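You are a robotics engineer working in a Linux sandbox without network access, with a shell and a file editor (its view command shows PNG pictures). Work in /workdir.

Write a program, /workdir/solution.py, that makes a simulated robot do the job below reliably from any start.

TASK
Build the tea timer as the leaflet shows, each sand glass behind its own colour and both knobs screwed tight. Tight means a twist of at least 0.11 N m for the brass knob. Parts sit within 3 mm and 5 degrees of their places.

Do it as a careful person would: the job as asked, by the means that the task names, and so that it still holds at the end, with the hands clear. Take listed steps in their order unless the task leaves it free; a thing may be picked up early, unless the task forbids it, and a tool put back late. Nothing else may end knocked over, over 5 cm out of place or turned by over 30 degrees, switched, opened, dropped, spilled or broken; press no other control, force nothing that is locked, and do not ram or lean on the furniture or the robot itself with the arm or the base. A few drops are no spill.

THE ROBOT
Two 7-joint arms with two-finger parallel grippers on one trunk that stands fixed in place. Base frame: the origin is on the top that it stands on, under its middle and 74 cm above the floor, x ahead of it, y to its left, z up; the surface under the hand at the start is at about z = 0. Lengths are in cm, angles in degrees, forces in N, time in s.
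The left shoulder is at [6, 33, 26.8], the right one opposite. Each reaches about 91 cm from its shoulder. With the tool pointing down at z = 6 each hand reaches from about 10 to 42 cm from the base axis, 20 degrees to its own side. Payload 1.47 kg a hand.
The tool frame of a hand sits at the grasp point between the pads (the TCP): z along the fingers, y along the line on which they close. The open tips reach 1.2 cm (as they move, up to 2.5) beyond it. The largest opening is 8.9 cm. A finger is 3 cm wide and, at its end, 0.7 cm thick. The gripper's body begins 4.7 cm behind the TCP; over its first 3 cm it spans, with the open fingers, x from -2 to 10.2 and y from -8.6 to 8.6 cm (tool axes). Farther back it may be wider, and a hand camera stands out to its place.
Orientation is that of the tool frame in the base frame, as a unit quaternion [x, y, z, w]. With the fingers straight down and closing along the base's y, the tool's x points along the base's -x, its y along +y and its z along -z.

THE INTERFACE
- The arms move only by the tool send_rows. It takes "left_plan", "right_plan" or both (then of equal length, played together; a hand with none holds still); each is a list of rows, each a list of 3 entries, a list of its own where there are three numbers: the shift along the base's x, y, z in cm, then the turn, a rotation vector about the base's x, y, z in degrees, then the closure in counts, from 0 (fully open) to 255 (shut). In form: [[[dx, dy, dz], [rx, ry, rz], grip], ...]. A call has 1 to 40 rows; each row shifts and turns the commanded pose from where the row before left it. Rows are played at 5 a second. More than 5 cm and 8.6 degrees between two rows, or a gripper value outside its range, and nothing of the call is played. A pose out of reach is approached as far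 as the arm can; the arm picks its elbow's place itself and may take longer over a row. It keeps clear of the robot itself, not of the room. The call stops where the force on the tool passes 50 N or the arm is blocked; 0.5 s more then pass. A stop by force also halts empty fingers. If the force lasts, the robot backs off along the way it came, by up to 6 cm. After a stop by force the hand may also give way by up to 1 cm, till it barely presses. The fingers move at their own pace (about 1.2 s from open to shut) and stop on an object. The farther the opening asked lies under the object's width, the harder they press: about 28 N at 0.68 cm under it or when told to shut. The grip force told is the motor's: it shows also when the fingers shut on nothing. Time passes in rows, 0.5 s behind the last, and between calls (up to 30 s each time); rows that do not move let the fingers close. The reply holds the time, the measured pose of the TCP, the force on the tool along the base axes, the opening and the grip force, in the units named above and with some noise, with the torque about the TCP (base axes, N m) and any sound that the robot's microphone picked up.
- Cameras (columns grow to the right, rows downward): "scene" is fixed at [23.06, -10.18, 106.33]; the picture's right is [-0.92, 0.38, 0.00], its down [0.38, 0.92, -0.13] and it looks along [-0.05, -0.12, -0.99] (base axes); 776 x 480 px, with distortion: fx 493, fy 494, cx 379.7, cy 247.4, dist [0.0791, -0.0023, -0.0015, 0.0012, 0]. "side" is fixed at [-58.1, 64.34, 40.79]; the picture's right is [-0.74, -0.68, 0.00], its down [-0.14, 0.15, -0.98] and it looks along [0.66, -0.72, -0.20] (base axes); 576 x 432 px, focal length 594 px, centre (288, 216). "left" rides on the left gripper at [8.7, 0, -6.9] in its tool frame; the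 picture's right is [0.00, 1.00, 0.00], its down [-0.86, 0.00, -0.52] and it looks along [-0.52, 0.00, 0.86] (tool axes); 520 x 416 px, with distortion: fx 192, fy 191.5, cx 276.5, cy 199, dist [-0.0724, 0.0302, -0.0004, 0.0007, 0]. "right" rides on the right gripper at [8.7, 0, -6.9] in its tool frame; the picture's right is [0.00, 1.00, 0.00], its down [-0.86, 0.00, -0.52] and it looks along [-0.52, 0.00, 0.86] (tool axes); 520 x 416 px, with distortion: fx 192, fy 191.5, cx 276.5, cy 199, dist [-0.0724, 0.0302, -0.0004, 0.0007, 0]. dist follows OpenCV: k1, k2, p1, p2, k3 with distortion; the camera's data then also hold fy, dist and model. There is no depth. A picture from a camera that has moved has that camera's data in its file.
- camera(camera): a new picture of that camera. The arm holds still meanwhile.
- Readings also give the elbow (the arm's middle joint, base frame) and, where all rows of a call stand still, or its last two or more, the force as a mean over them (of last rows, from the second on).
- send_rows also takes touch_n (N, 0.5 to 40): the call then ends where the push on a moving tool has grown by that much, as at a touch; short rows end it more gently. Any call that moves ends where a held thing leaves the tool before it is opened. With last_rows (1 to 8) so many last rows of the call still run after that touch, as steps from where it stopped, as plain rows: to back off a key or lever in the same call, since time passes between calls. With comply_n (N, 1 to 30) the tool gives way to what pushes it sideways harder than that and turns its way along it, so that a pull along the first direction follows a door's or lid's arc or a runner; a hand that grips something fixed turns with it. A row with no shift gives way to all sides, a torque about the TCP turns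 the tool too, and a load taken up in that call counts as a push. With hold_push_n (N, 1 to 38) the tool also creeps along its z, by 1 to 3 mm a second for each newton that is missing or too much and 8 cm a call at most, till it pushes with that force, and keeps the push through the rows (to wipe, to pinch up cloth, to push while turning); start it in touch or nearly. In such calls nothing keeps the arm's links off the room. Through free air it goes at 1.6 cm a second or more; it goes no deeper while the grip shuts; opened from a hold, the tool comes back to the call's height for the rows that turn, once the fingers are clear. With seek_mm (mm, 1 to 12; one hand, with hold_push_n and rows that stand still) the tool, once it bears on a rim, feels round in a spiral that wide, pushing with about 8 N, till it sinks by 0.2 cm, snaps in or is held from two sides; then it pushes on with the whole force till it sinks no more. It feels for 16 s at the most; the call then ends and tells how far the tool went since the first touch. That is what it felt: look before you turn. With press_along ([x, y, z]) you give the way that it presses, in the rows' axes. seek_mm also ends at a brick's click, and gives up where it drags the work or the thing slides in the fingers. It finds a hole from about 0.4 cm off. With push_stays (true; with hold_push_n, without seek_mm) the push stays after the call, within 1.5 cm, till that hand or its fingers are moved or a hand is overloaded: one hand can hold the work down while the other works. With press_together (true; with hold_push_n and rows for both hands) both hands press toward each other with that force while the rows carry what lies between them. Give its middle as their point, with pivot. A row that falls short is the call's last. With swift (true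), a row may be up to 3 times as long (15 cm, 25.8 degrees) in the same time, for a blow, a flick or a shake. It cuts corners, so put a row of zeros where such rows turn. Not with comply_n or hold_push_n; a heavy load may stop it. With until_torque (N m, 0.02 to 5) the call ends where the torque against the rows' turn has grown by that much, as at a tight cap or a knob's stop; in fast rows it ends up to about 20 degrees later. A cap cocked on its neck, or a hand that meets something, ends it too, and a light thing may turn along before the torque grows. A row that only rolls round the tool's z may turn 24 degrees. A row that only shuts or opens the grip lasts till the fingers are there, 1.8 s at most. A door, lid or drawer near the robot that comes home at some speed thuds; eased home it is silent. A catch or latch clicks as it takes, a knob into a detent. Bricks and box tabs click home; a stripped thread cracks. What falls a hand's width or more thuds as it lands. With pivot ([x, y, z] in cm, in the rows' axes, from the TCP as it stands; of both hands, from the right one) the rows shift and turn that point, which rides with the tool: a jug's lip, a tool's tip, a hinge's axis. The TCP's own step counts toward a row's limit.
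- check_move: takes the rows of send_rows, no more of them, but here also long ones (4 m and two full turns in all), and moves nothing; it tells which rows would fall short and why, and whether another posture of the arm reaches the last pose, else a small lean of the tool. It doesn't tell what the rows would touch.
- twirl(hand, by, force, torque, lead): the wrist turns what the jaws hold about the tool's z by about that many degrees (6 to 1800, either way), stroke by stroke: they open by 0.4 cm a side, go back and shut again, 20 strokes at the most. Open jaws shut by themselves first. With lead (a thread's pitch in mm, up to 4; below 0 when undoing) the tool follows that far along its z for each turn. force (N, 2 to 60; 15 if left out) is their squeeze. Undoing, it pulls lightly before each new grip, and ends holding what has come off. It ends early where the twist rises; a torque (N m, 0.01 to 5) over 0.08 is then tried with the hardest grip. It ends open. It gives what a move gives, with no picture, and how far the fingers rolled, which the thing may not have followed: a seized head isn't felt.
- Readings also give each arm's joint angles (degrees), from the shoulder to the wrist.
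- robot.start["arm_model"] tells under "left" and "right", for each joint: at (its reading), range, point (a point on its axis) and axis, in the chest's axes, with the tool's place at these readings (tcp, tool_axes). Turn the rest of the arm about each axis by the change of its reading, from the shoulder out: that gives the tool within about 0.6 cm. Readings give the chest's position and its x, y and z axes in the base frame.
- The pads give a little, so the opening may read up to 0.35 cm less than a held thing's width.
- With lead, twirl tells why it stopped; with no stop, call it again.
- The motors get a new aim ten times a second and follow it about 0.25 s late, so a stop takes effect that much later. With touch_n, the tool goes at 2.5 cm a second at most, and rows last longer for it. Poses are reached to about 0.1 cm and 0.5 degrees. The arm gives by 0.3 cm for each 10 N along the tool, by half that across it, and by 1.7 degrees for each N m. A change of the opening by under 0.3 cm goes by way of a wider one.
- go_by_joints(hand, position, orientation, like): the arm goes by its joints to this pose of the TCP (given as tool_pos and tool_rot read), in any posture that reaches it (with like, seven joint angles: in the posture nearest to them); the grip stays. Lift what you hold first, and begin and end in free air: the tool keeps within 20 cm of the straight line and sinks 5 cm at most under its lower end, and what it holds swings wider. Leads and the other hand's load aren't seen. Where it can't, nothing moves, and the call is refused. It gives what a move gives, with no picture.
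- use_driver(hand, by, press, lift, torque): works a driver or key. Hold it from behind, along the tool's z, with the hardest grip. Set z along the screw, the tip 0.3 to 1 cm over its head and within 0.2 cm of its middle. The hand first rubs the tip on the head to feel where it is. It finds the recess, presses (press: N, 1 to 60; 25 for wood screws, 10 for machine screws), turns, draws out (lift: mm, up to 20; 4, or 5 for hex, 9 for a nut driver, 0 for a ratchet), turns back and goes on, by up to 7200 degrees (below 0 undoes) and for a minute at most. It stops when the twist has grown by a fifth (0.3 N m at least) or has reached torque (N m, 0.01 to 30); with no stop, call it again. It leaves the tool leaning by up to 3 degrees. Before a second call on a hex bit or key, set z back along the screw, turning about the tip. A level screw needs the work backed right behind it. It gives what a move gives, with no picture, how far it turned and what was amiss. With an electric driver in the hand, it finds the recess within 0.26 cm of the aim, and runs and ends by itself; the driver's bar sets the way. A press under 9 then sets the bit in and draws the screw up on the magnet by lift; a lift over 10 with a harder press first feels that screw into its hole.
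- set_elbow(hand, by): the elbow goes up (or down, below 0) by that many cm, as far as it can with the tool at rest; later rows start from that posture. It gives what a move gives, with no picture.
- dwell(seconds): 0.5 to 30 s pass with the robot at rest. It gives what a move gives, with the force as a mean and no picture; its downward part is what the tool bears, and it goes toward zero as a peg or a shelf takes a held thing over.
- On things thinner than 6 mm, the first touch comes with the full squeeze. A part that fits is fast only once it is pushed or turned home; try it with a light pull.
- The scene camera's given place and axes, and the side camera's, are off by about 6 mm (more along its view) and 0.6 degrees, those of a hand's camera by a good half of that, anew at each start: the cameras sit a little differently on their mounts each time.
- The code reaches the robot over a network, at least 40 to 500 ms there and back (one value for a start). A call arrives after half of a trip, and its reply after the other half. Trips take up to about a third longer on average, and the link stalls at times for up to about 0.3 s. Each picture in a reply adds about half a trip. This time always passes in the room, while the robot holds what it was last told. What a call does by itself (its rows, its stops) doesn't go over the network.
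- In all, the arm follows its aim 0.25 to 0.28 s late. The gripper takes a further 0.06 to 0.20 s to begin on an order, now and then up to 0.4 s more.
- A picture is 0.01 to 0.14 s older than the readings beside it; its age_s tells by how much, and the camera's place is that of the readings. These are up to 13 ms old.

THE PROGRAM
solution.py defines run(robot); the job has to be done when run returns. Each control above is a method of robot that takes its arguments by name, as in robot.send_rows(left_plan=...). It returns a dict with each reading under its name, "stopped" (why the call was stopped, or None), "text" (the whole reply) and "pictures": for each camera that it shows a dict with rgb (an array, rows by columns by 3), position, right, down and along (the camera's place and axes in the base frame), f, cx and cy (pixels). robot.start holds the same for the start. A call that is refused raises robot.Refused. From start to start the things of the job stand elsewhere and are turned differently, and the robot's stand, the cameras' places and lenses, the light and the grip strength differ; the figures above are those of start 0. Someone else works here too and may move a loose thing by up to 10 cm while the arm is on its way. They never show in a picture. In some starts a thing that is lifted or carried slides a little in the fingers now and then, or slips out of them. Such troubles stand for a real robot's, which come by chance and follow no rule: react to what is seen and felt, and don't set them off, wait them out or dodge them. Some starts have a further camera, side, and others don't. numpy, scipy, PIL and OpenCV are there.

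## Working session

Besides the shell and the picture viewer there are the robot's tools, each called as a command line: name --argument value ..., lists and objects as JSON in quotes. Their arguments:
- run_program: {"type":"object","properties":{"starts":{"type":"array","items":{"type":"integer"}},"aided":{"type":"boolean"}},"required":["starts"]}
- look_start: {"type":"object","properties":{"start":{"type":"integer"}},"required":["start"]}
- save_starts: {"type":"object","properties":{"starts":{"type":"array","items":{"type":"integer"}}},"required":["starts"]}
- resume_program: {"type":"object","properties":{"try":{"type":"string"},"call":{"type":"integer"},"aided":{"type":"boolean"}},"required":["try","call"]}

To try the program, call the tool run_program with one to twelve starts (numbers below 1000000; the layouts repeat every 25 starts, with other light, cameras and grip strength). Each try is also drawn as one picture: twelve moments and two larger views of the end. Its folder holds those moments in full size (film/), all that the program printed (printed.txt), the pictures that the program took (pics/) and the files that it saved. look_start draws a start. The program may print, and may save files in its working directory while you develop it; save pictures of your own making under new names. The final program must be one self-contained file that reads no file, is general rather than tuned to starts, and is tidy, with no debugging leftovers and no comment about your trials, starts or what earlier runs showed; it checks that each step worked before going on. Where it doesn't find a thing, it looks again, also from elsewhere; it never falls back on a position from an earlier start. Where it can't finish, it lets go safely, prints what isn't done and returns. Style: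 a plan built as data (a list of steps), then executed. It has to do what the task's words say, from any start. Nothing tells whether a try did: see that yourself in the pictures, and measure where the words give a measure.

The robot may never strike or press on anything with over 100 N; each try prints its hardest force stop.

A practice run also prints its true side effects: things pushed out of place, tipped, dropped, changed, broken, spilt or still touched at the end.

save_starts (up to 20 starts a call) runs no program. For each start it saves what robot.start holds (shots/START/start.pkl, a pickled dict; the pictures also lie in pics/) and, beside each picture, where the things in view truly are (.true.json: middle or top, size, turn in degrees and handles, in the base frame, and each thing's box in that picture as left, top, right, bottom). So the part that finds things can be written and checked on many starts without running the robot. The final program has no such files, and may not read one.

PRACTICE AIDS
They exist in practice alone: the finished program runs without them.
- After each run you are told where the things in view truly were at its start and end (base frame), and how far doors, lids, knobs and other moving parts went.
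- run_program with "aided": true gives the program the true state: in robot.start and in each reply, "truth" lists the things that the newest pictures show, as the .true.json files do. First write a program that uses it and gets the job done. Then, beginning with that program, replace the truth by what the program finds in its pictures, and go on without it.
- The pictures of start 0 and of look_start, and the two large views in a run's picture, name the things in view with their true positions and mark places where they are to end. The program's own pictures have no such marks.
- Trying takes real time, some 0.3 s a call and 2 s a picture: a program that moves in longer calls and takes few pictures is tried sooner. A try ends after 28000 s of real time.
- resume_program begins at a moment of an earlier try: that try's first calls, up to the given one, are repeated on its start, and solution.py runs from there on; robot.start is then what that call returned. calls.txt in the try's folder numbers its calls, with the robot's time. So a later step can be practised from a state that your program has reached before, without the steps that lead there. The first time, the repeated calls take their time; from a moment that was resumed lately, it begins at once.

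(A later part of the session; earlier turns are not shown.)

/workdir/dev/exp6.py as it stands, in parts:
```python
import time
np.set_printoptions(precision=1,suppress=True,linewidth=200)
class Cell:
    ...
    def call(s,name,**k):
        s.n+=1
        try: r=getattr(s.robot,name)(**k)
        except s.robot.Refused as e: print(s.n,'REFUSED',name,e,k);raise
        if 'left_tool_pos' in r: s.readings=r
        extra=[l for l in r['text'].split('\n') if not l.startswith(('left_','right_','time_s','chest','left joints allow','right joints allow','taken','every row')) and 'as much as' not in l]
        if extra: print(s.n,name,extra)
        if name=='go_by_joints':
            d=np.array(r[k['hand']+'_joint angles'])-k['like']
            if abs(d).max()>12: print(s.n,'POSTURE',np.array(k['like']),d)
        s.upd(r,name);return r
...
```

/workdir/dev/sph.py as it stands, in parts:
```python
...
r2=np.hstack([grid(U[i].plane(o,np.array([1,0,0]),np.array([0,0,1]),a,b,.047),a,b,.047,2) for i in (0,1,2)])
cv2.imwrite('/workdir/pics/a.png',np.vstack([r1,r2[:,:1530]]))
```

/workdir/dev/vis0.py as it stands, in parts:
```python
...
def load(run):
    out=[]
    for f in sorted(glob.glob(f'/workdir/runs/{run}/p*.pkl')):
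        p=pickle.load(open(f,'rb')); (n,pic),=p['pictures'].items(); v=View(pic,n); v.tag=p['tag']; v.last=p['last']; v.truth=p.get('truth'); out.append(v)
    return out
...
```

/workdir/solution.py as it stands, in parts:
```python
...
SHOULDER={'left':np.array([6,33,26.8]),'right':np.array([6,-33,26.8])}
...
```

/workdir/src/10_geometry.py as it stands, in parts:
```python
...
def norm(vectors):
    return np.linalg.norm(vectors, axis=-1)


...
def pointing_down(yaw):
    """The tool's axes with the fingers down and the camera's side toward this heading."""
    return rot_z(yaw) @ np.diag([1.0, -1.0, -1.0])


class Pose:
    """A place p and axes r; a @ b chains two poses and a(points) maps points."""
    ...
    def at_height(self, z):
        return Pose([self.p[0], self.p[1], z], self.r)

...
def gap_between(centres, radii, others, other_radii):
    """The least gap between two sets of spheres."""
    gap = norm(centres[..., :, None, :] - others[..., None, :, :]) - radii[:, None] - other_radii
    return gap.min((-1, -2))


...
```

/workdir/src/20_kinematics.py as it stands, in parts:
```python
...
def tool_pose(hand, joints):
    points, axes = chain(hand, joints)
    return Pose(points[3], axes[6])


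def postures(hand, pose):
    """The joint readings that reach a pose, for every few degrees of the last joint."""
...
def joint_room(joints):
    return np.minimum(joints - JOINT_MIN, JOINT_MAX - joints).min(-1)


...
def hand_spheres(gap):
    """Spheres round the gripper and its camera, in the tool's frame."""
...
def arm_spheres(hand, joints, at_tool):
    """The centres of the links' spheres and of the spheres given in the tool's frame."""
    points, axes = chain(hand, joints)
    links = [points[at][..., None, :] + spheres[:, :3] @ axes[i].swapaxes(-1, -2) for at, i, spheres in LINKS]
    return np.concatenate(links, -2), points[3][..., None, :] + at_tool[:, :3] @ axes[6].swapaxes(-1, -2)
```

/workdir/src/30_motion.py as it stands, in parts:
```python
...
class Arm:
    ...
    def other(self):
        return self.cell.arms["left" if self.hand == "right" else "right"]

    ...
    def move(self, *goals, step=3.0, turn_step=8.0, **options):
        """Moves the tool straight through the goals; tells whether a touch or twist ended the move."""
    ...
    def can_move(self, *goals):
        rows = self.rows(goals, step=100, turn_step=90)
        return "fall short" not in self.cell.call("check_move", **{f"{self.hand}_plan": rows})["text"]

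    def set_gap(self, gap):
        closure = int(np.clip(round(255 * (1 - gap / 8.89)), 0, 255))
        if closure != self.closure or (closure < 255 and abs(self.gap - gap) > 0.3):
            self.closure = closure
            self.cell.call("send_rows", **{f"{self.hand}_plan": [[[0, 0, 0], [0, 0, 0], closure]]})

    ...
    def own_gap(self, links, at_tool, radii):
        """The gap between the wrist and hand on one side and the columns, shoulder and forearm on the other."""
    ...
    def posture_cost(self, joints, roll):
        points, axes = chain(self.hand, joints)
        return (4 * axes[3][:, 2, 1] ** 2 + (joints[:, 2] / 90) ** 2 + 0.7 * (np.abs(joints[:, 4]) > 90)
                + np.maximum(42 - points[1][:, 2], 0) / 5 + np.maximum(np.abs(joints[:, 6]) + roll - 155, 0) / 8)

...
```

```bash
cd /workdir && python - <<'EOF'
import json,numpy as np
for s in range(25):
    T=json.load(open(f'shots/{s}/all.json'))
    g=lambda n:[t for t in T if n in t['name']]
    f=lambda t:'(%d,%d)'%(round(t['centre'][0]),round(t['centre'][1]))
    b=g('timer base')[0];a=np.radians(b['yaw']);u=np.array([np.cos(a),np.sin(a)]);v=np.array([-u[1],u[0]]);c=np.array(b['centre'][:2])+.6*v
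    R=np.array([6,-33]);L=np.array([6,33]);d=lambda p,S:int(round(np.linalg.norm(np.array(p[:2])-S)))
    G=[t for t in T if t['name'].endswith('sand glass')]
    print(s,'base',f(b),int(b['yaw']),'rodR',d(c-8*u,R),d(c+8*u,R),'sockL',d(c-4*u,L),d(c+4*u,L),'| glR',[d(t['centre'],R) for t in G],'L',[d(t['centre'],L) for t in G],'| bar',[f(t)+str(int(t['yaw']))+' r%d'%d(t['centre'],R) for t in g('bar')],'kn',[d(t['centre'],R) for t in g('knob')],'leaf',[f(t) for t in g('leaflet')])
EOF
grep -h -E "REFUSED|TROUBLE|leant|POSTURE" runs/009_start*/printed.txt | python -c "
import sys,re
for l in sys.stdin:
    l=re.sub(r'(\d+\.\d)\d+(e-\d+)?',r'\1',l);l=re.sub(r\"'orientation': \[[^\]]*\], \",'',l);l=l.replace('REFUSED go_by_joints','R').replace('it found no way there','noway');print(l.strip()[:230])" | head -50
```

```text
0 base (22,-18) -36 rodR 23 25 sockL 50 56 | glR [37, 45, 48] L [34, 34, 25] | bar ['(23,-43)-96 r20'] kn [24, 25] leaf ['(54,-14)']
1 base (22,-18) -37 rodR 23 26 sockL 50 57 | glR [39, 47, 49] L [34, 35, 25] | bar ['(22,-45)-82 r20'] kn [21, 30] leaf ['(54,-19)']
2 base (20,22) 82 rodR 49 64 sockL 20 16 | glR [77, 83, 88] L [12, 21, 23] | bar ['(10,-2)-90 r32'] kn [37, 20] leaf ['(39,28)']
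3 base (18,-13) 91 rodR 17 30 sockL 51 43 | glR [47, 56, 57] L [33, 36, 26] | bar ['(24,-39)-91 r18'] kn [35, 26] leaf ['(53,-22)']
4 base (23,-24) 179 rodR 26 12 sockL 61 59 | glR [26, 36, 34] L [44, 39, 33] | bar ['(19,-42)-89 r16'] kn [20, 38] leaf ['(50,-32)']
5 base (23,-22) 115 rodR 20 22 sockL 62 54 | glR [32, 41, 43] L [36, 34, 26] | bar ['(17,-49)-105 r19'] kn [22, 28] leaf ['(51,-19)']
6 base (26,-18) -50 rodR 26 27 sockL 51 58 | glR [38, 47, 48] L [37, 37, 28] | bar ['(19,-42)-94 r15'] kn [21, 23] leaf ['(50,-13)']
7 base (21,7) -166 rodR 47 38 sockL 32 29 | glR [58, 64, 69] L [17, 24, 17] | bar ['(22,-24)-101 r18'] kn [27, 25] leaf ['(54,6)']
8 base (21,-18) 152 rodR 25 20 sockL 57 51 | glR [37, 46, 47] L [37, 37, 27] | bar ['(22,-47)-81 r21'] kn [20, 28] leaf ['(55,-26)']
9 base (28,-22) 157 rodR 30 20 sockL 62 56 | glR [38, 46, 47] L [38, 38, 28] | bar ['(21,-43)-89 r18'] kn [22, 27] leaf ['(53,-25)']
10 base (18,-18) -140 rodR 27 12 sockL 51 55 | glR [37, 47, 45] L [38, 34, 27] | bar ['(19,-40)-90 r14'] kn [19, 31] leaf ['(52,-26)']
11 base (21,2) 88 rodR 30 45 sockL 38 31 | glR [53, 61, 64] L [20, 25, 15] | bar ['(19,-24)-92 r16'] kn [23, 21] leaf ['(52,-3)']
12 base (19,-1) -75 rodR 41 29 sockL 33 41 | glR [56, 65, 66] L [26, 30, 21] | bar ['(26,-28)-75 r21'] kn [27, 28] leaf ['(61,-10)']
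13 base (17,-13) 89 rodR 16 30 sockL 51 44 | glR [40, 49, 50] L [30, 29, 20] | bar ['(18,-39)-94 r13'] kn [18, 22] leaf ['(50,-24)']
14 base (18,-20) 169 rodR 22 15 sockL 56 53 | glR [39, 48, 47] L [37, 34, 26] | bar ['(21,-44)-95 r19'] kn [23, 26] leaf ['(52,-15)']
15 base (21,-16) 149 rodR 25 22 sockL 54 49 | glR [37, 46, 47] L [36, 35, 26] | bar ['(21,-48)-59 r21'] kn [22, 26] leaf ['(53,-6)']
16 base (21,-17) 162 rodR 26 19 sockL 55 51 | glR [37, 46, 47] L [34, 33, 24] | bar ['(20,-42)-108 r16'] kn [17, 24] leaf ['(52,-25)']
17 base (29,-20) 152 rodR 31 22 sockL 62 55 | glR [40, 45, 51] L [30, 35, 25] | bar ['(22,-44)-86 r19'] kn [23, 29] leaf ['(54,-20)']
18 base (21,2) -103 rodR 46 30 sockL 32 38 | glR [57, 61, 68] L [16, 24, 18] | bar ['(20,-24)-90 r16'] kn [28, 21] leaf ['(50,-6)']
19 base (20,4) -149 rodR 46 33 sockL 33 33 | glR [57, 64, 68] L [18, 24, 16] | bar ['(21,-21)-107 r19'] kn [27, 25] leaf ['(55,-3)']
20 base (23,-13) -65 rodR 31 25 sockL 45 53 | glR [44, 52, 55] L [33, 37, 27] | bar ['(25,-36)-90 r19'] kn [26, 32] leaf ['(52,-22)']
21 base (23,-20) -14 rodR 19 28 sockL 53 57 | glR [40, 48, 50] L [34, 36, 26] | bar ['(22,-47)-78 r21'] kn [22, 28] leaf ['(55,-26)']
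22 base (19,3) 70 rodR 30 46 sockL 36 30 | glR [57, 66, 67] L [21, 25, 15] | bar ['(23,-26)-86 r19'] kn [26, 26] leaf ['(53,-9)']
23 base (21,-18) -47 rodR 24 23 sockL 49 56 | glR [39, 47, 49] L [33, 33, 24] | bar ['(20,-40)-90 r16'] kn [21, 29] leaf ['(51,-18)']
24 base (20,-4) -91 rodR 40 26 sockL 36 43 | glR [52, 59, 63] L [27, 33, 25] | bar ['(25,-26)-90 r20'] kn [26, 26] leaf ['(55,9)']
58 R noway; nothing moved {'hand': 'right', 'position': [15.8, -21.0, 26.0], 'like': [99.8, -41.1, -25.4, 143.2, 163.0, -75.6, -90.5]}
59 R noway; nothing moved {'hand': 'right', 'position': [15.8, -21.0, 26.0], 'like': [99.8, -41.1, -25.4, 143.2, 163.0, -75.6, -120.5]}
60 R noway; nothing moved {'hand': 'right', 'position': [15.8, -21.0, 26.0], 'like': [103.1, -42.2, -26.8, 143.4, 161.7, -76.3, -102.9]}
61 R noway; nothing moved {'hand': 'right', 'position': [15.8, -21.0, 26.0], 'like': [103.1, -42.2, -26.8, 143.4, 161.7, -76.3, -132.9]}
TROUBLE yellow sand glass0 no stance
92 go_by_joints ['the right upper arm leant on something, up to 11 N']
112 R noway; nothing moved {'hand': 'right', 'position': [50.1, -17.5, 45.6], 'like': [44.2, -38.6, -15.0, 142.1, 81.3, 0.2, 133.8]}
113 R noway; nothing moved {'hand': 'right', 'position': [50.1, -17.5, 45.6], 'like': [44.2, -38.6, -15.0, 142.1, 81.3, 0.2, 88.8]}
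114 R noway; nothing moved {'hand': 'right', 'position': [50.1, -17.5, 45.6], 'like': [44.2, -38.6, -15.0, 142.1, 81.3, 0.2, 118.8]}
115 R noway; nothing moved {'hand': 'right', 'position': [50.1, -17.5, 45.6], 'like': [44.2, -38.6, -15.0, 142.1, 81.3, 0.2, 103.8]}
TROUBLE brass knob0 no stance
8 R noway; nothing moved {'hand': 'left', 'position': [11.4, 44.2, 26.0], 'like': [-114.3, -47.9, 21.5, 147.5, -163.8, -78.7, 92.2]}
9 R noway; nothing moved {'hand': 'left', 'position': [11.4, 44.2, 26.0], 'like': [-101.1, -44.4, 16.5, 146.9, -168.1, -76.5, -76.9]}
TROUBLE green sand glass0 no stance
58 POSTURE [  56.7    2.    18.5  109.5   -0.7   68.7 -111.5] [-11.8   0.   12.1   0.   -0.4  -0.1   0.5]
75 R noway; nothing moved {'hand': 'right', 'position': [20.8, 29.7, 26.0], 'like': [77.7, 37.2, -1.8, 59.3, 1.0, 83.3, -35.8]}
76 R noway; nothing moved {'hand': 'right', 'position': [20.8, 29.7, 26.0], 'like': [73.2, 37.3, 5.8, 59.3, -3.5, 83.4, -138.6]}
77 R noway; nothing moved {'hand': 'right', 'position': [20.8, 29.7, 26.0], 'like': [68.9, 37.8, 13.5, 59.2, -8.3, 83.7, -151.4]}
78 R noway; nothing moved {'hand': 'right', 'position': [20.8, 29.7, 26.0], 'like': [82.1, 37.5, -9.4, 59.3, 5.7, 83.5, 36.9]}
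TROUBLE spindle1 no stance
14 R noway; nothing moved {'hand': 'left', 'position': [26.9, -24.5, 26.0], 'like': [69.9, 28.4, 0.0, 73.3, -0.0, 78.2, -96.0]}
15 R noway; nothing moved {'hand': 'left', 'position': [26.9, -24.5, 26.0], 'like': [69.9, 28.4, 0.0, 73.3, -0.0, 78.2, -126.0]}
38 R noway; nothing moved {'hand': 'left', 'position': [22.9, -24.4, 26.0], 'like': [74.6, 25.2, -1.4, 78.1, 0.6, 76.6, -137.8]}
39 R noway; nothing moved {'hand': 'left', 'position': [22.9, -24.4, 26.0], 'like': [68.4, 25.3, 6.7, 78.1, -2.9, 76.6, -120.7]}
40 R noway; nothing moved {'hand': 'left', 'position': [22.9, -24.4, 26.0], 'like': [68.4, 25.3, 6.7, 78.1, -2.9, 76.6, -150.7]}
41 R noway; nothing moved {'hand': 'left', 'position': [22.9, -24.4, 26.0], 'like': [74.6, 25.2, -1.4, 78.1, 0.6, 76.6, -107.8]}
TROUBLE red sand glass0 no stance
52 R noway; nothing moved {'hand': 'left', 'position': [18.9, -24.4, 26.0], 'like': [80.0, 22.8, -3.5, 81.7, 1.4, 75.4, 90.3]}
53 R noway; nothing moved {'hand': 'left', 'position': [18.9, -24.4, 26.0], 'like': [80.0, 22.8, -3.5, 81.7, 1.4, 75.4, 60.3]}
54 R noway; nothing moved {'hand': 'left', 'position': [18.9, -24.4, 26.0], 'like': [73.4, 22.8, 4.9, 81.7, -1.9, 75.4, 77.4]}
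55 R noway; nothing moved {'hand': 'left', 'position': [18.9, -24.4, 26.0], 'like': [73.4, 22.8, 4.9, 81.7, -1.9, 75.4, 47.4]}
TROUBLE yellow sand glass0 no stance
86 R noway; nothing moved {'hand': 'right', 'position': [14.9, -24.3, 26.0], 'like': [71.6, -42.6, -12.8, 146.5, 171.0, -75.5, 155.4]}
87 R noway; nothing moved {'hand': 'right', 'position': [14.9, -24.3, 26.0], 'like': [98.4, -49.3, -23.0, 147.7, 162.4, -79.6, -92.7]}
88 R noway; nothing moved {'hand': 'right', 'position': [14.9, -24.3, 26.0], 'like': [75.3, -43.2, -14.3, 146.6, 169.8, -75.9, -36.7]}
89 R noway; nothing moved {'hand': 'right', 'position': [14.9, -24.3, 26.0], 'like': [75.3, -43.2, -14.3, 146.6, 169.8, -75.9, -96.7]}
TROUBLE spindle1 no stance
120 R noway; nothing moved {'hand': 'right', 'position': [51.6, -28.4, 47.6], 'like': [36.8, -43.2, -19.6, 142.8, 77.1, -1.3, 114.5]}
121 R noway; nothing moved {'hand': 'right', 'position': [51.6, -28.4, 47.6], 'like': [36.8, -43.2, -19.6, 142.8, 77.1, -1.3, 99.5]}
122 R noway; nothing moved {'hand': 'right', 'position': [51.6, -28.4, 47.6], 'like': [36.8, -43.2, -19.6, 142.8, 77.1, -1.3, 84.5]}
123 R noway; nothing moved {'hand': 'right', 'position': [51.6, -28.4, 47.6], 'like': [36.8, -43.2, -19.6, 142.8, 77.1, -1.3, 69.5]}
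TROUBLE brass knob0 no stance
136 R noway; nothing moved {'hand': 'right', 'position': [14.9, -24.3, 26.0], 'like': [86.2, -45.6, -18.7, 147.1, 166.3, -77.3, -103.0]}
137 R noway; nothing moved {'hand': 'right', 'position': [14.9, -24.3, 26.0], 'like': [75.4, -43.2, -14.4, 146.6, 169.8, -75.9, -36.6]}
138 R noway; nothing moved {'hand': 'right', 'position': [14.9, -24.3, 26.0], 'like': [75.4, -43.2, -14.4, 146.6, 169.8, -75.9, -96.6]}
TROUBLE brass knob1 no stance
8 R noway; nothing moved {'hand': 'right', 'position': [20.1, 23.1, 26.0], 'like': [71.0, 20.5, 6.0, 85.0, -2.1, 74.4, -12.7]}
9 R noway; nothing moved {'hand': 'right', 'position': [20.1, 23.1, 26.0], 'like': [71.0, 20.5, 6.0, 85.0, -2.1, 74.4, -132.7]}
10 R noway; nothing moved {'hand': 'right', 'position': [20.1, 23.1, 26.0], 'like': [64.2, 21.0, 14.4, 85.0, -5.3, 74.6, -25.7]}
11 R noway; nothing moved {'hand': 'right', 'position': [20.1, 23.1, 26.0], 'like': [64.2, 21.0, 14.4, 85.0, -5.3, 74.6, -145.7]}
```

```bash
cd /workdir && sed -n 78,100p runs/009_start10/calls.txt | tr '\n' ';'; python - <<'EOF'
import json,pickle,numpy as np
for s in (25,26,27):
    a=json.load(open(f'shots/{s}/all.json'));b=json.load(open(f'shots/{s-25}/all.json'))
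    print(sorted((t['name'][:6],t['centre']) for t in a)==sorted((t['name'][:6],t['centre']) for t in b))
for s in range(30):
    d=pickle.load(open(f'shots/{s}/start.pkl','rb'))
    print(s,np.round(d['pictures']['scene']['position']),round(d['pictures']['scene']['f']),'side' in d['pictures'],'L',np.round(d['left_tool_pos']),np.round(d['left_joint angles']).astype(int),'R',np.round(d['right_tool_pos']),np.round(d['right_joint angles']).astype(int)) if s%3==0 or s==10 else 0
EOF
```

```text
78 110.9 s send_rows;79 112.9 s send_rows;80 115.3 s go_by_joints;81 117.6 s go_by_joints;82 117.7 s check_move;83 119.5 s send_rows;84 120.8 s send_rows;85 122.2 s send_rows;86 123.4 s send_rows;87 125.4 s send_rows;88 130.1 s go_by_joints;89 131.6 s go_by_joints;90 131.7 s check_move;91 132.5 s send_rows;92 133.2 s send_rows;93 138.4 s go_by_joints;94 140.9 s go_by_joints;95 141.0 s check_move;96 143.1 s send_rows;97 145.1 s send_rows;98 146.6 s send_rows;99 148.8 s send_rows;100 150.9 s send_rows;True
False
False
0 [ 23. -10. 106.] 493 True L [45. -9. 29.] [  42   19    6   81   -2   79 -132] R [ 19. -71.  33.] [-69 -15  -2 116   0  79 109]
3 [ -1.  -8. 103.] 561 True L [46. -1. 26.] [  24   10   17  100   -3   71 -138] R [ 35. -54.  34.] [-51 -24  12 121   5  83 139]
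6 [ 35. -61. 102.] 554 True L [46. -2. 34.] [  26   12   18   84   -4   85 -136] R [  7. -73.  27.] [-90 -15   1 126   0  69  91]
9 [ 28.  -3. 102.] 506 True L [46. -6. 22.] [  33   18   14   95   -4   68 -132] R [ 19. -71.  27.] [-70 -15  -1 125   0  70 109]
10 [ 50. -50. 102.] 565 True L [39. -3. 28.] [  43    2    4  106    0   72 -132] R [  7. -73.  36.] [-88 -15  -1 112   0  83  91]
12 [  4.  -2. 100.] 504 True L [46.  4. 35.] [  28    3    8   94    0   83 -144] R [ 35. -35.  35.] [-55 -47  31 128  22  94 150]
15 [ 20.  -3. 104.] 506 True L [39. -7. 31.] [  45    7    6   96   -1   77 -129] R [ 36. -42.  33.] [-53 -37  25 129  15  85 146]
18 [ -5. -12.  97.] 538 True L [39.  3. 31.] [-36  55 114 106 -49  98 -98] R [ 36. -28.  33.] [  70  -49  -39  129  -29   93 -140]
21 [  1. -25. 110.] 649 True L [46. -1. 35.] [  26   10   16   86   -3   85 -138] R [  7. -73.  33.] [-87 -15  -2 116   0  79  92]
24 [  3.   1. 105.] 605 True L [46. -3. 32.] [  26   12   18   87   -4   82 -136] R [ 41. -49.  31.] [-66 -22  35 122  13  78 144]
27 [-11.   3.  78.] 303 True L [ 7. 73. 27.] [-88 -15  -1 126   0  69  91] R [50.  7. 27.] [  37   24    7   79   -3   77 -136]
```

View /workdir/runs/009_start10/film.png

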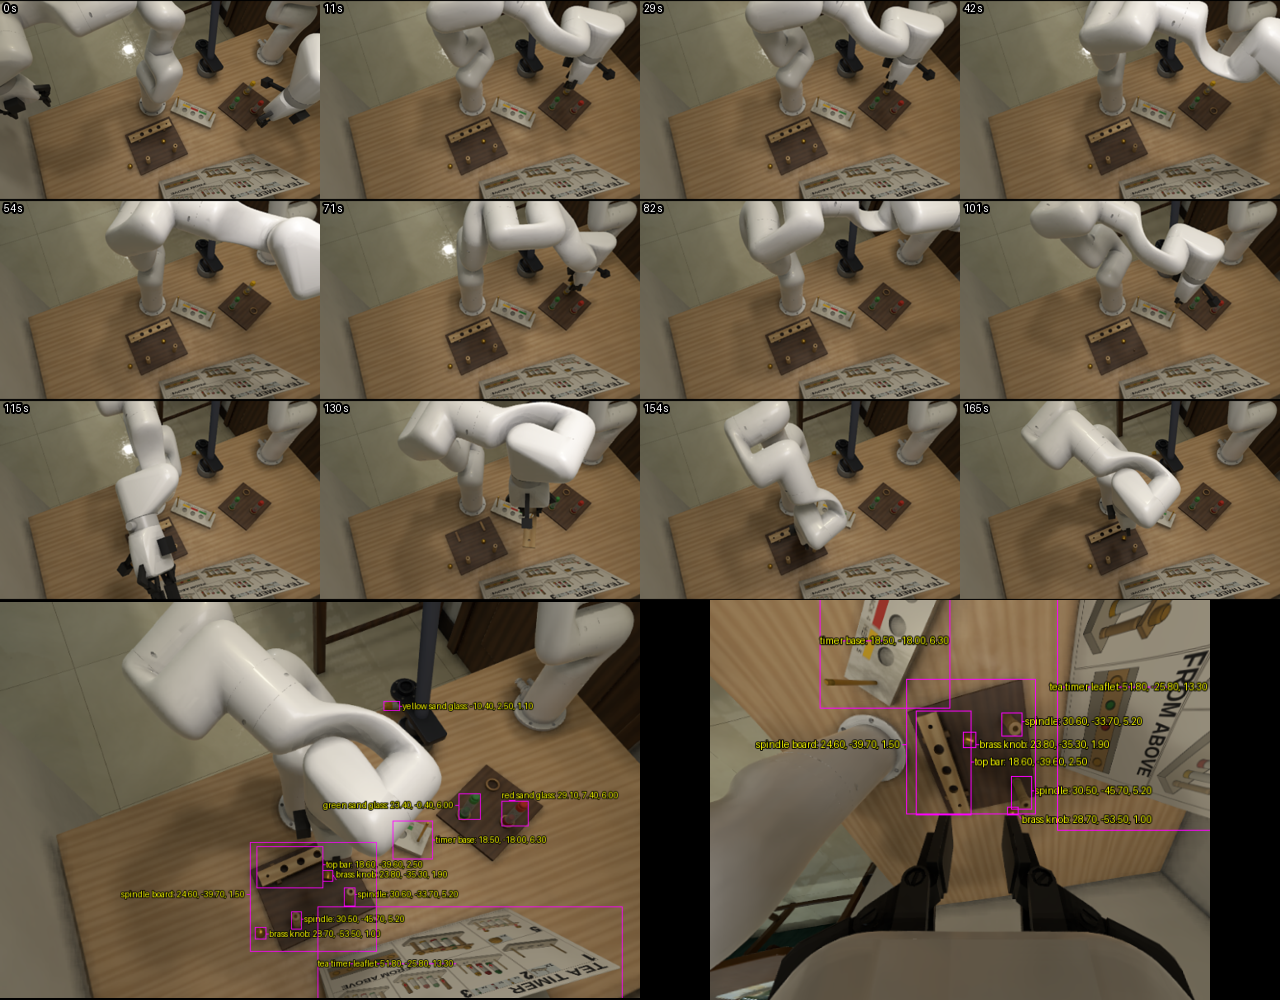

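```bash
cd /workdir && python - <<'EOF'
import json
for s in (26,27,28,29):
    a=json.load(open(f'shots/{s}/all.json'));b=json.load(open(f'shots/{s-25}/all.json'))
    A=set((t['name'][:8],tuple(t['centre'])) for t in a);B=set((t['name'][:8],tuple(t['centre'])) for t in b);print(s,A-B,B-A)
EOF
cat > dev/exp8.py <<'EOF'
import pickle
def run(robot):
    c=Cell(robot);LOG=[]
    import builtins
    F=open('log.txt','w');builtins_print=builtins.print
    globals()['print']=lambda *a:builtins_print(*a,file=F,flush=True)
    def gj(h,q,tag):
        g=tool_pose(h,q);q0=c.arms[h].joints
        try:
            r=robot.go_by_joints(hand=h,position=g.p.tolist(),orientation=Rotation.from_matrix(g.r).as_quat().tolist(),like=list(map(float,q)));c.readings=r;ok=True;c.arms[h].aim=c.arms[h].pose
            ex=[l for l in r['text'].split('\n') if not l.startswith(('left_','right_','time_s','chest','left joints allow','right joints allow'))]
        except robot.Refused as e: ok=False;ex=str(e)[:50]
        LOG.append((tag,h,q0,np.array(q),ok,c.arms[h].joints,c.arms[h].other.joints,ex));return ok
    def Q(h,p,yaw,flip):
        J=postures(h,Pose(p,pointing_down(yaw)));J=J[(abs(J[:,4])>90)==flip];J=J[joint_room(J)>4]
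        return J[np.argmin(c.arms[h].posture_cost(J,0))] if len(J) else None
    for a in c.arms.values(): a.set_gap(2)
    print(gj('left',[-100,-50,0,135,0,90,0],'park'))
    h='right';a=c.arms[h]
    def at(r,az,z): return SHOULDER[h]*[1,1,0]+[r*np.cos(np.radians(az)),r*np.sin(np.radians(az)),z]
    for flip in (False,True):
      for z in (26,36):
        for rel in ((0,90,-90) if z==26 else (60,)):
            gj(h,Q(h,at(26,45,z),45+rel,flip),'stage')
            for r in (20,18,16,15,14,13,12):
                q=Q(h,at(r,45,z),45+rel,flip)
                if q is None or not gj(h,q,f'own f{flip} z{z} rel{rel} r{r}'): break
            for r2 in range(r,10,-1):
                g=Pose(at(r2,45,z),pointing_down(45+rel));ok=a.can_move(g)
                if ok: a.move(g)
                LOG.append((f'rows r{r2} down{ok and a.can_move(g.at_height(10.5))}',h,None,None,ok,a.joints,None,''))
                if not ok: break
            if not gj(h,Q(h,at(26,45,z),45+rel,flip),'out'): a.move(Pose(at(26,45,z),pointing_down(45+rel)))
    gj(h,Q(h,at(26,45,30),45,False),'unflip')
    for pk in ([-100,-50,0,135,0,90,0],[-150,-30,0,120,0,90,0],[-60,-60,0,150,0,90,0],[150,-30,0,120,0,90,0]):
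        gj('left',pk,'park')
        gj(h,Q(h,[30,5,26],0,False),'stage')
        for p in ([28,15],[25,18],[22,20],[20,22],[18,23],[16,24]):
            if not gj(h,Q(h,[*p,26],0,False),f'other {p}'): break
        for p in ([22,20],[20,22],[18,23],[16,24],[14,25]):
            LOG.append((f'check {p}',h,None,Q(h,[*p,26],0,False),a.can_move(Pose([*p,26],pointing_down(0))),a.joints,a.other.joints,''))
        gj(h,Q(h,[30,-10,30],0,False),'stage')
    pickle.dump(LOG,open('log.pkl','wb'))
EOF
cat src/10* src/20* src/30* dev/exp6.py dev/exp8.py > solution.py
```

```text
26 {('red sand', (29.2, 7.3, 6.0)), ('spindle ', (28.3, -44.1, 1.5)), ('brass kn', (28.7, -52.9, 1.9)), ('spindle', (33.4, -37.4, 5.2)), ('tea time', (53.5, -18.8, 13.3)), ('sand gla', (24.7, 7.7, 0.9))} {('tea time', (53.5, -18.7, 13.3)), ('sand gla', (24.7, 7.8, 0.9)), ('brass kn', (28.8, -52.9, 1.9)), ('red sand', (29.2, 7.4, 6.0)), ('spindle', (33.4, -37.3, 5.2))}
27 {('spindle ', (16.0, -1.5, 1.5))} set()
28 set() set()
29 {('spindle', (30.9, -47.7, 5.2)), ('brass kn', (29.9, -61.9, 1.0)), ('tea time', (49.8, -32.4, 13.3)), ('brass kn', (25.3, -38.3, 1.9))} {('brass kn', (25.2, -38.3, 1.9)), ('tea time', (49.7, -32.5, 13.3)), ('spindle', (30.8, -47.7, 5.2)), ('brass kn', (29.9, -62.0, 1.0)), ('spindle ', (24.8, -41.8, 1.5))}
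```

run_program --starts '[20]' --aided true

```text
start 20: the program ran to its end; ended at 211 s after 187 calls; force stops 0; side effects: none; picture: runs/012_start20/film.png
truly, at the start (base frame, cm): timer base middle [22.9, -13.0, 6.3], turned -65.0 degrees; green sand glass middle [25.5, 6.6, 6.0], turned 166.0 degrees; red sand glass middle [34.6, 10.1, 6.0], turned 166.0 degrees; yellow sand glass middle [28.2, 17.3, 6.0], turned 166.0 degrees; top bar middle [25.0, -36.5, 2.5], turned -90.0 degrees; spindle middle [37.0, -30.5, 5.2], turned -180.0 degrees; spindle middle [37.0, -42.5, 5.2], turned -180.0 degrees; brass knob middle [32.4, -35.0, 1.9], turned 86.0 degrees; brass knob middle [34.4, -48.7, 1.0], turned 114.0 degrees; tea timer leaflet middle [52.4, -21.7, 13.3], turned -90.0 degrees; sand glass board middle [30.2, 11.1, 0.9], turned -104.0 degrees; spindle board middle [31.0, -36.5, 1.5], turned -90.0 degrees
truly, at the end (base frame, cm): timer base middle [22.9, -13.0, 6.3], turned -65.0 degrees; green sand glass middle [25.5, 6.6, 6.0], turned 166.0 degrees; red sand glass middle [34.6, 10.1, 6.0], turned 166.0 degrees; yellow sand glass middle [28.2, 17.3, 6.0], turned 166.0 degrees; top bar middle [25.0, -36.5, 2.5], turned -90.0 degrees; spindle middle [37.0, -30.5, 5.2], turned -180.0 degrees; spindle middle [37.0, -42.5, 5.2], turned -180.0 degrees; brass knob middle [32.4, -35.0, 1.9], turned 86.0 degrees; brass knob middle [34.4, -48.7, 1.0], turned 114.0 degrees; tea timer leaflet middle [52.4, -21.7, 13.3], turned -90.0 degrees; sand glass board middle [30.2, 11.1, 0.9], turned -104.0 degrees; spindle board middle [31.0, -36.5, 1.5], turned -90.0 degrees
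```

```bash
cd /workdir && cat > dev/env.py <<'EOF'
import glob,sys,pickle,json,time
exec(compile(''.join(open(f).read() for f in sorted(glob.glob('/workdir/src/*.py'))),'/workdir/dev/all.py','exec'))
open('/workdir/dev/all.py','w').write(''.join(open(f).read() for f in sorted(glob.glob('/workdir/src/*.py'))))
np.set_printoptions(precision=2,suppress=True,linewidth=200)
EOF
python - <<'EOF'
exec(open('/workdir/dev/env.py').read())
L=pickle.load(open('runs/012_start20/log.pkl','rb'))
hand=hand_spheres(2)
for i,(tag,h,q0,q,ok,q1,qo,ex) in enumerate(L):
    nxt=L[i+1][4] if i+1<len(L) else True
    if ok and nxt and not ex and not tag.startswith(('park','unflip')) and 'r11' not in tag: continue
    qq=q if q is not None else q1
    l,t=arm_spheres(h,qq,hand);og=Arm.own_gap(None,l,t,hand[:,3]);s=''
    if qo is not None and h=='right':
        l2,t2=arm_spheres('left',qo,hand);s='other %.1f'%gap_between(np.vstack([l,t]),np.r_[LINK_RADII,hand[:,3]],np.vstack([COLUMN[:,:3]+SHOULDER['left'],l2,t2]),np.r_[COLUMN[:,3],LINK_RADII,hand[:,3]])
    print(tag,ok,qq.round().astype(int),'own %.1f'%og,s,ex if ok else '')
EOF
sort runs/012_start20/log.txt | cut -d' ' -f2- | cut -c1-200 | sort | uniq -c | sort -rn | head -8
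```

```text
park True [-100  -50    0  135    0   90    0] own 12.7  []
rows r11 downFalse True [ 44 -83   1 160   0 102  -1] own 3.8  
own fFalse z26 rel90 r13 True [ 45 -77   0 160   0  98 -90] own 2.6 other 27.8 []
own fFalse z26 rel90 r12 False [ 45 -80   0 160   0 100 -90] own 1.7 other 28.5 
rows r12 downFalse True [ 44 -80   1 160   0 100 -91] own 1.8  
rows r11 downFalse False [ 44 -80   1 160   0 100 -91] own 1.8  
own fFalse z26 rel-90 r13 True [ 45 -77   0 160   0  98  90] own 2.6 other 29.6 []
own fFalse z26 rel-90 r12 False [ 45 -80   0 160   0 100  90] own 1.7 other 30.2 
rows r12 downFalse True [ 42 -80   1 160   1 100  87] own 1.7  
rows r11 downFalse False [ 42 -80   1 160   1 100  87] own 1.7  
rows r11 downFalse True [ 44 -71   0 140   0 110 -60] own 6.4  
rows r11 downFalse True [  85  -48  -16  149  168  -79 -148] own 3.7  
own fTrue z26 rel90 r16 True [ 73 -35 -16 142 171 -72 108] own 5.5 other 21.5 []
own fTrue z26 rel90 r15 False [  18  -37   14  143 -171  -73   72] own 3.9 other 26.0 
rows r13 downFalse True [ 69 -41 -11 146 172 -74 107] own 2.6  
rows r12 downFalse False [ 69 -41 -11 146 172 -74 107] own 2.6  
own fTrue z26 rel-90 r18 True [ 76 -31 -19 139 170 -71 -72] own 7.1 other 20.5 []
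own fTrue z26 rel-90 r16 False [  17  -35   16  142 -171  -72 -108] own 4.4 other 25.5 
rows r13 downFalse True [ 74 -42 -14 146 171 -75 -69] own 2.7  
rows r12 downFalse False [ 74 -42 -14 146 171 -75 -69] own 2.7  
own fTrue z36 rel60 r20 True [ 82 -27 -22 119 170 -87 138] own 4.8 other 18.8 []
own fTrue z36 rel60 r18 False [  12  -31   18  122 -171  -87  102] own 4.7 other 20.1 
rows r11 downFalse True [ 74 -43 -10 131 173 -92 141] own 4.0  
unflip True [ 45 -44   0 142   0  82   0] own 13.4 other 22.3 []
park True [-100  -50    0  135    0   90    0] own 12.7  []
other [25, 18] True [57 14 14 95 -4 72 72] own 13.8 other -4.9 []
other [22, 20] False [79 15 -6 92  2 72 72] own 12.2 other -7.8 
check [22, 20] False [79 15 -6 92  2 72 72] own 12.2 other -7.8 
check [20, 22] False [67 18 11 88 -4 74 78] own 9.6 other -6.9 
check [18, 23] False [78 19  0 87  0 74 78] own 7.5 other -6.8 
check [16, 24] False [87 21 -9 85  3 75 78] own 5.3 other -7.1 
check [14, 25] False [76 22  8 83 -3 75 84] own 3.2 other -6.5 
park True [-150  -30    0  120    0   90    0] own 12.7  []
other [22, 20] True [79 15 -6 92  2 72 72] own 12.2 other 1.6 []
other [20, 22] False [67 18 11 88 -4 74 78] own 9.6 other -1.1 
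check [22, 20] True [79 15 -6 92  2 72 72] own 12.2 other 1.6 
check [20, 22] False [67 18 11 88 -4 74 78] own 9.6 other -1.1 
check [18, 23] False [78 19  0 87  0 74 78] own 7.5 other -3.2 
check [16, 24] False [87 21 -9 85  3 75 78] own 5.3 other -5.1 
check [14, 25] False [76 22  8 83 -3 75 84] own 3.2 other -6.4 
park True [-60 -60   0 150   0  90   0] own 11.8  []
other [20, 22] True [67 18 11 88 -4 74 78] own 9.6 other 1.7 []
other [18, 23] False [78 19  0 87  0 74 78] own 7.5 other -0.3 
check [20, 22] True [67 18 11 88 -4 74 78] own 9.6 other 1.7 
check [18, 23] False [78 19  0 87  0 74 78] own 7.5 other -0.3 
check [16, 24] False [87 21 -9 85  3 75 78] own 5.3 other -2.2 
check [14, 25] False [76 22  8 83 -3 75 84] own 3.2 other -3.4 
park True [150 -30   0 120   0  90   0] own 8.9  []
check [16, 24] True [87 21 -9 85  3 75 78] own 5.3 other -3.8 
check [14, 25] False [76 22  8 83 -3 75 84] own 3.2 other -5.2 
      2 check_move ["right hand would fall short: row 1 (row 1: the arm would meet the robot's body; short by 15.0 cm and 0.0 degrees; another posture of the arm reaches the last pose)"]
      2 check_move ["right hand would fall short: row 1 (row 1: the arm would meet the robot's body; short by 1.0 cm and 0.0 degrees; no clear posture reaches the last pose from here; it does with the tool tu
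      1 check_move ['right hand would fall short: row 1 (row 1: the arm would meet the other arm; short by 8.3 cm and 0.0 degrees; no clear posture reaches the last pose from here)']
      1 check_move ['right hand would fall short: row 1 (row 1: the arm would meet the other arm; short by 8.2 cm and 0.0 degrees; no clear posture reaches the last pose from here)']
      1 check_move ['right hand would fall short: row 1 (row 1: the arm would meet the other arm; short by 6.1 cm and 0.0 degrees; no clear posture reaches the last pose from here; it does with the tool turne
      1 check_move ['right hand would fall short: row 1 (row 1: the arm would meet the other arm; short by 6.0 cm and 0.0 degrees; no clear posture reaches the last pose from here; it does with the tool turne
      1 check_move ['right hand would fall short: row 1 (row 1: the arm would meet the other arm; short by 5.8 cm and 0.0 degrees; no clear posture reaches the last pose from here)']
      1 check_move ['right hand would fall short: row 1 (row 1: the arm would meet the other arm; short by 3.9 cm and 0.0 degrees; no clear posture reaches the last pose from here; it does with the tool turne
```

```bash
cd /workdir && python - <<'EOF'
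s=open('dev/exp6.py').read()
s=s.replace("import time\n","import time,builtins\nLOGF=open('log.txt','w')\ndef print(*a): builtins.print(*a,file=LOGF,flush=True)\n")
s=s.replace("        if name=='go_by_joints':\n","        if name=='go_by_joints':\n            print(s.n,'gj',k['hand'],np.round(k['position'],1),np.round(k['like']).astype(int),r['time_s'])\n")
open('dev/exp6.py','w').write(s)
EOF
cat src/10* src/20* src/30* dev/exp6.py > solution.py
```

```text
(no output)
```

run_program --starts '[10]' --aided true

```text
start 10: the program ran to its end; ended at 166 s after 118 calls; force stops 0; side effects: timer yellow on the floor; picture: runs/013_start10/film.png
truly, at the start (base frame, cm): timer base middle [18.5, -18.0, 6.3], turned -140.0 degrees; green sand glass middle [23.4, -0.4, 6.0], turned -160.0 degrees; red sand glass middle [29.1, 7.5, 6.0], turned -160.0 degrees; yellow sand glass middle [19.7, 9.9, 6.0], turned -160.0 degrees; top bar middle [18.6, -39.6, 2.5], turned -90.0 degrees; spindle middle [30.6, -33.7, 5.2], turned 180.0 degrees; spindle middle [30.5, -45.7, 5.2], turned 180.0 degrees; brass knob middle [25.1, -36.2, 1.9], turned 180.0 degrees; brass knob middle [28.7, -53.5, 1.0], turned 94.0 degrees; sand glass board middle [24.8, 5.9, 0.9], turned -70.0 degrees; tea timer leaflet middle [51.8, -25.8, 13.3], turned -99.0 degrees
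truly, at the end (base frame, cm): timer base middle [18.5, -18.0, 6.3], turned -140.0 degrees; green sand glass middle [24.3, -8.1, 1.5], turned -15.0 degrees; red sand glass middle [29.1, 7.4, 6.0], turned -160.0 degrees; yellow sand glass middle [-22.3, -18.7, -72.9], turned -126.0 degrees; top bar middle [18.6, -39.6, 2.5], turned -90.0 degrees; spindle middle [30.6, -33.7, 5.2], turned 180.0 degrees; spindle middle [30.5, -45.7, 5.2], turned 180.0 degrees; brass knob middle [22.2, -34.6, 1.9], turned -42.0 degrees; brass knob middle [28.7, -53.5, 1.0], turned 94.0 degrees; spindle board middle [24.6, -39.7, 1.5], turned -90.0 degrees; tea timer leaflet middle [51.8, -25.8, 13.3], turned -99.0 degrees
```

```bash
cd /workdir && grep -v -E "REFUSED|stance failed" runs/013_start10/log.txt | cut -c1-200 | tail -32
```

```text
40 gj right [45.2  4.9 76.5] [ 61 -14 -23  99 130  46 -17] 54.5
41 gj right [27.1 17.8 57.4] [ 62  -8 -12  96  65  67   7] 56.6
42 gj right [29.1  7.5 38. ] [62 -1 -2 94  0 88 30] 58.6
43 gj right [29.1  7.5 26. ] [ 62  -2  -2 114   0  68  30] 59.8
49 gj right [19.7  9.9 26. ] [ 75  -5  -2 117   0  68  12] 68.4
56 gj right [19.6  9.9 38. ] [69 -5  3 97  0 88 12] 76.8
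57 gj right [27.6 16.8 55.9] [ 84 -23 -11 120  82   6 -39] 79.4
TROUBLE yellow sand glass0 no stance
63 send_rows ['heard: thud']
63 83.5 send_rows MOVED green sand glass0 [23.5, -0.5, 6.0] -160.0 -> [27.3, -3.4, 2.5] -127.0 95 L [36.92, 34.96, 36.03] R [27.52, 16.87, 55.85]
63 83.5 send_rows MOVED yellow sand glass0 [28.2, 21.4, 55.2] 171.0 -> [13.0, -6.0, 1.5] 21.0 88 L [36.92, 34.96, 36.03] R [27.52, 16.87, 55.85]
64 send_rows ['heard: thud']
64 86.1 send_rows MOVED green sand glass0 [27.3, -3.4, 2.5] -127.0 -> [24.3, -8.1, 1.5] -15.0 96 L [36.92, 34.95, 36.03] R [27.61, 16.83, 25.93]
64 86.1 send_rows MOVED yellow sand glass0 [13.0, -6.0, 1.5] 21.0 -> [-22.3, -18.7, -72.9] -126.0 90 L [36.92, 34.95, 36.03] R [27.61, 16.83, 25.93]
66 gj right [ 30.6 -33.7  26. ] [-18 -49  12 150   9  79 -12] 91.9
73 gj right [ 25.  -13.3  26. ] [ 40 -41   4 147   3  75  18] 101.1
77 gj right [ 30.6 -33.7  26. ] [-18 -49  12 150   9  79 -12] 104.6
spindle1 {'left': array([99, 99]), 'right': array([ 0.3, 99. ])} 0.7
top bar0 {'left': array([99. ,  1.8]), 'right': array([5.3, 2.2])} 0.2
84 gj right [ 47.4 -46.9  46.3] [ -5 -44  -4 146  88   2  37] 115.7
85 gj right [ 18.6 -40.9  26.4] [  6 -39 -20 143 167 -75  84] 118.1
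92 go_by_joints ['the right upper arm leant on something, up to 11 N']
92 gj right [ 31.2 -24.6  38.8] [  59  -27  -26  111  168  -78 -111] 130.5
93 gj right [ 18.9 -18.5  26. ] [ 100  -33  -32  137  163  -73 -142] 132.1
97 gj right [ 24.3 -15.2  36.1] [ 96 -23 -37 112 169 -83  75] 138.8
98 gj right [ 18.6 -40.9  26.4] [  6 -39 -20 143 167 -75  84] 141.4
105 gj right [ 25.1 -36.2  26. ] [ 38 -32 -30 137 164 -72 122] 152.8
TROUBLE brass knob0 no stance
117 send_rows ['heard: thud']
117 164.8 send_rows MOVED brass knob0 [25.0, -36.2, 24.1] 180.0 -> [22.3, -34.5, 1.9] -42.0 174 L [36.92, 34.96, 36.03] R [25.03, -36.12, 26.01]
brass knob1 {'left': array([99, 99]), 'right': array([ 3.7, 99. ])} 0.7
end
```

```bash
cd /workdir && cat > dev/sheet.py <<'EOF'
import cv2,numpy as np
def sheet(ims,name,cols=3,labels=None):
    h=max(i.shape[0] for i in ims);w=max(i.shape[1] for i in ims);rows=-(-len(ims)//cols)
    S=np.zeros((rows*h,cols*w,3),np.uint8)
    for k,i in enumerate(ims):
        if i.ndim==2: i=np.dstack([i]*3)
        i=np.ascontiguousarray(np.clip(i,0,255).astype(np.uint8)[:,:,::-1])
        if labels: cv2.putText(i,str(labels[k]),(3,14),0,.45,(255,255,0),1)
        S[k//cols*h:k//cols*h+i.shape[0],k%cols*w:k%cols*w+i.shape[1]]=i
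    cv2.imwrite('/workdir/pics/'+name+'.png',S)
EOF
python - <<'EOF'
import sys;sys.path.insert(0,'dev')
from vis0 import *;from sheet import *
V=load('007_start20');print([(i,v.tag) for i,v in enumerate(V)][20:])
I=[0,3,4,21,24,27,40,43,45]
sheet([V[i].rgb for i in I],'s1',3,[V[i].tag for i in I])
EOF
```

```text
[(20, 'glass_over'), (21, 'glass_ins'), (22, 'glass_in'), (23, 'glass_done'), (24, 'spindle_hover'), (25, 'spindle_at'), (26, 'spindle_shut'), (27, 'spindle_lift'), (28, 'spindle_over'), (29, 'spindle_ins'), (30, 'spindle_in'), (31, 'spindle_done'), (32, 'spindle_hover'), (33, 'spindle_at'), (34, 'spindle_shut'), (35, 'spindle_lift'), (36, 'spindle_over'), (37, 'spindle_ins'), (38, 'spindle_in'), (39, 'spindle_done'), (40, 'bar_hover'), (41, 'bar_at'), (42, 'bar_shut'), (43, 'bar_lift'), (44, 'bar_over'), (45, 'bar_ins'), (46, 'bar_in'), (47, 'bar_done'), (48, 'knob_hover'), (49, 'knob_at'), (50, 'knob_shut'), (51, 'knob_lift'), (52, 'knob_over'), (53, 'knob_ins'), (54, 'knob_in'), (55, 'tw'), (56, 'tw')]
```

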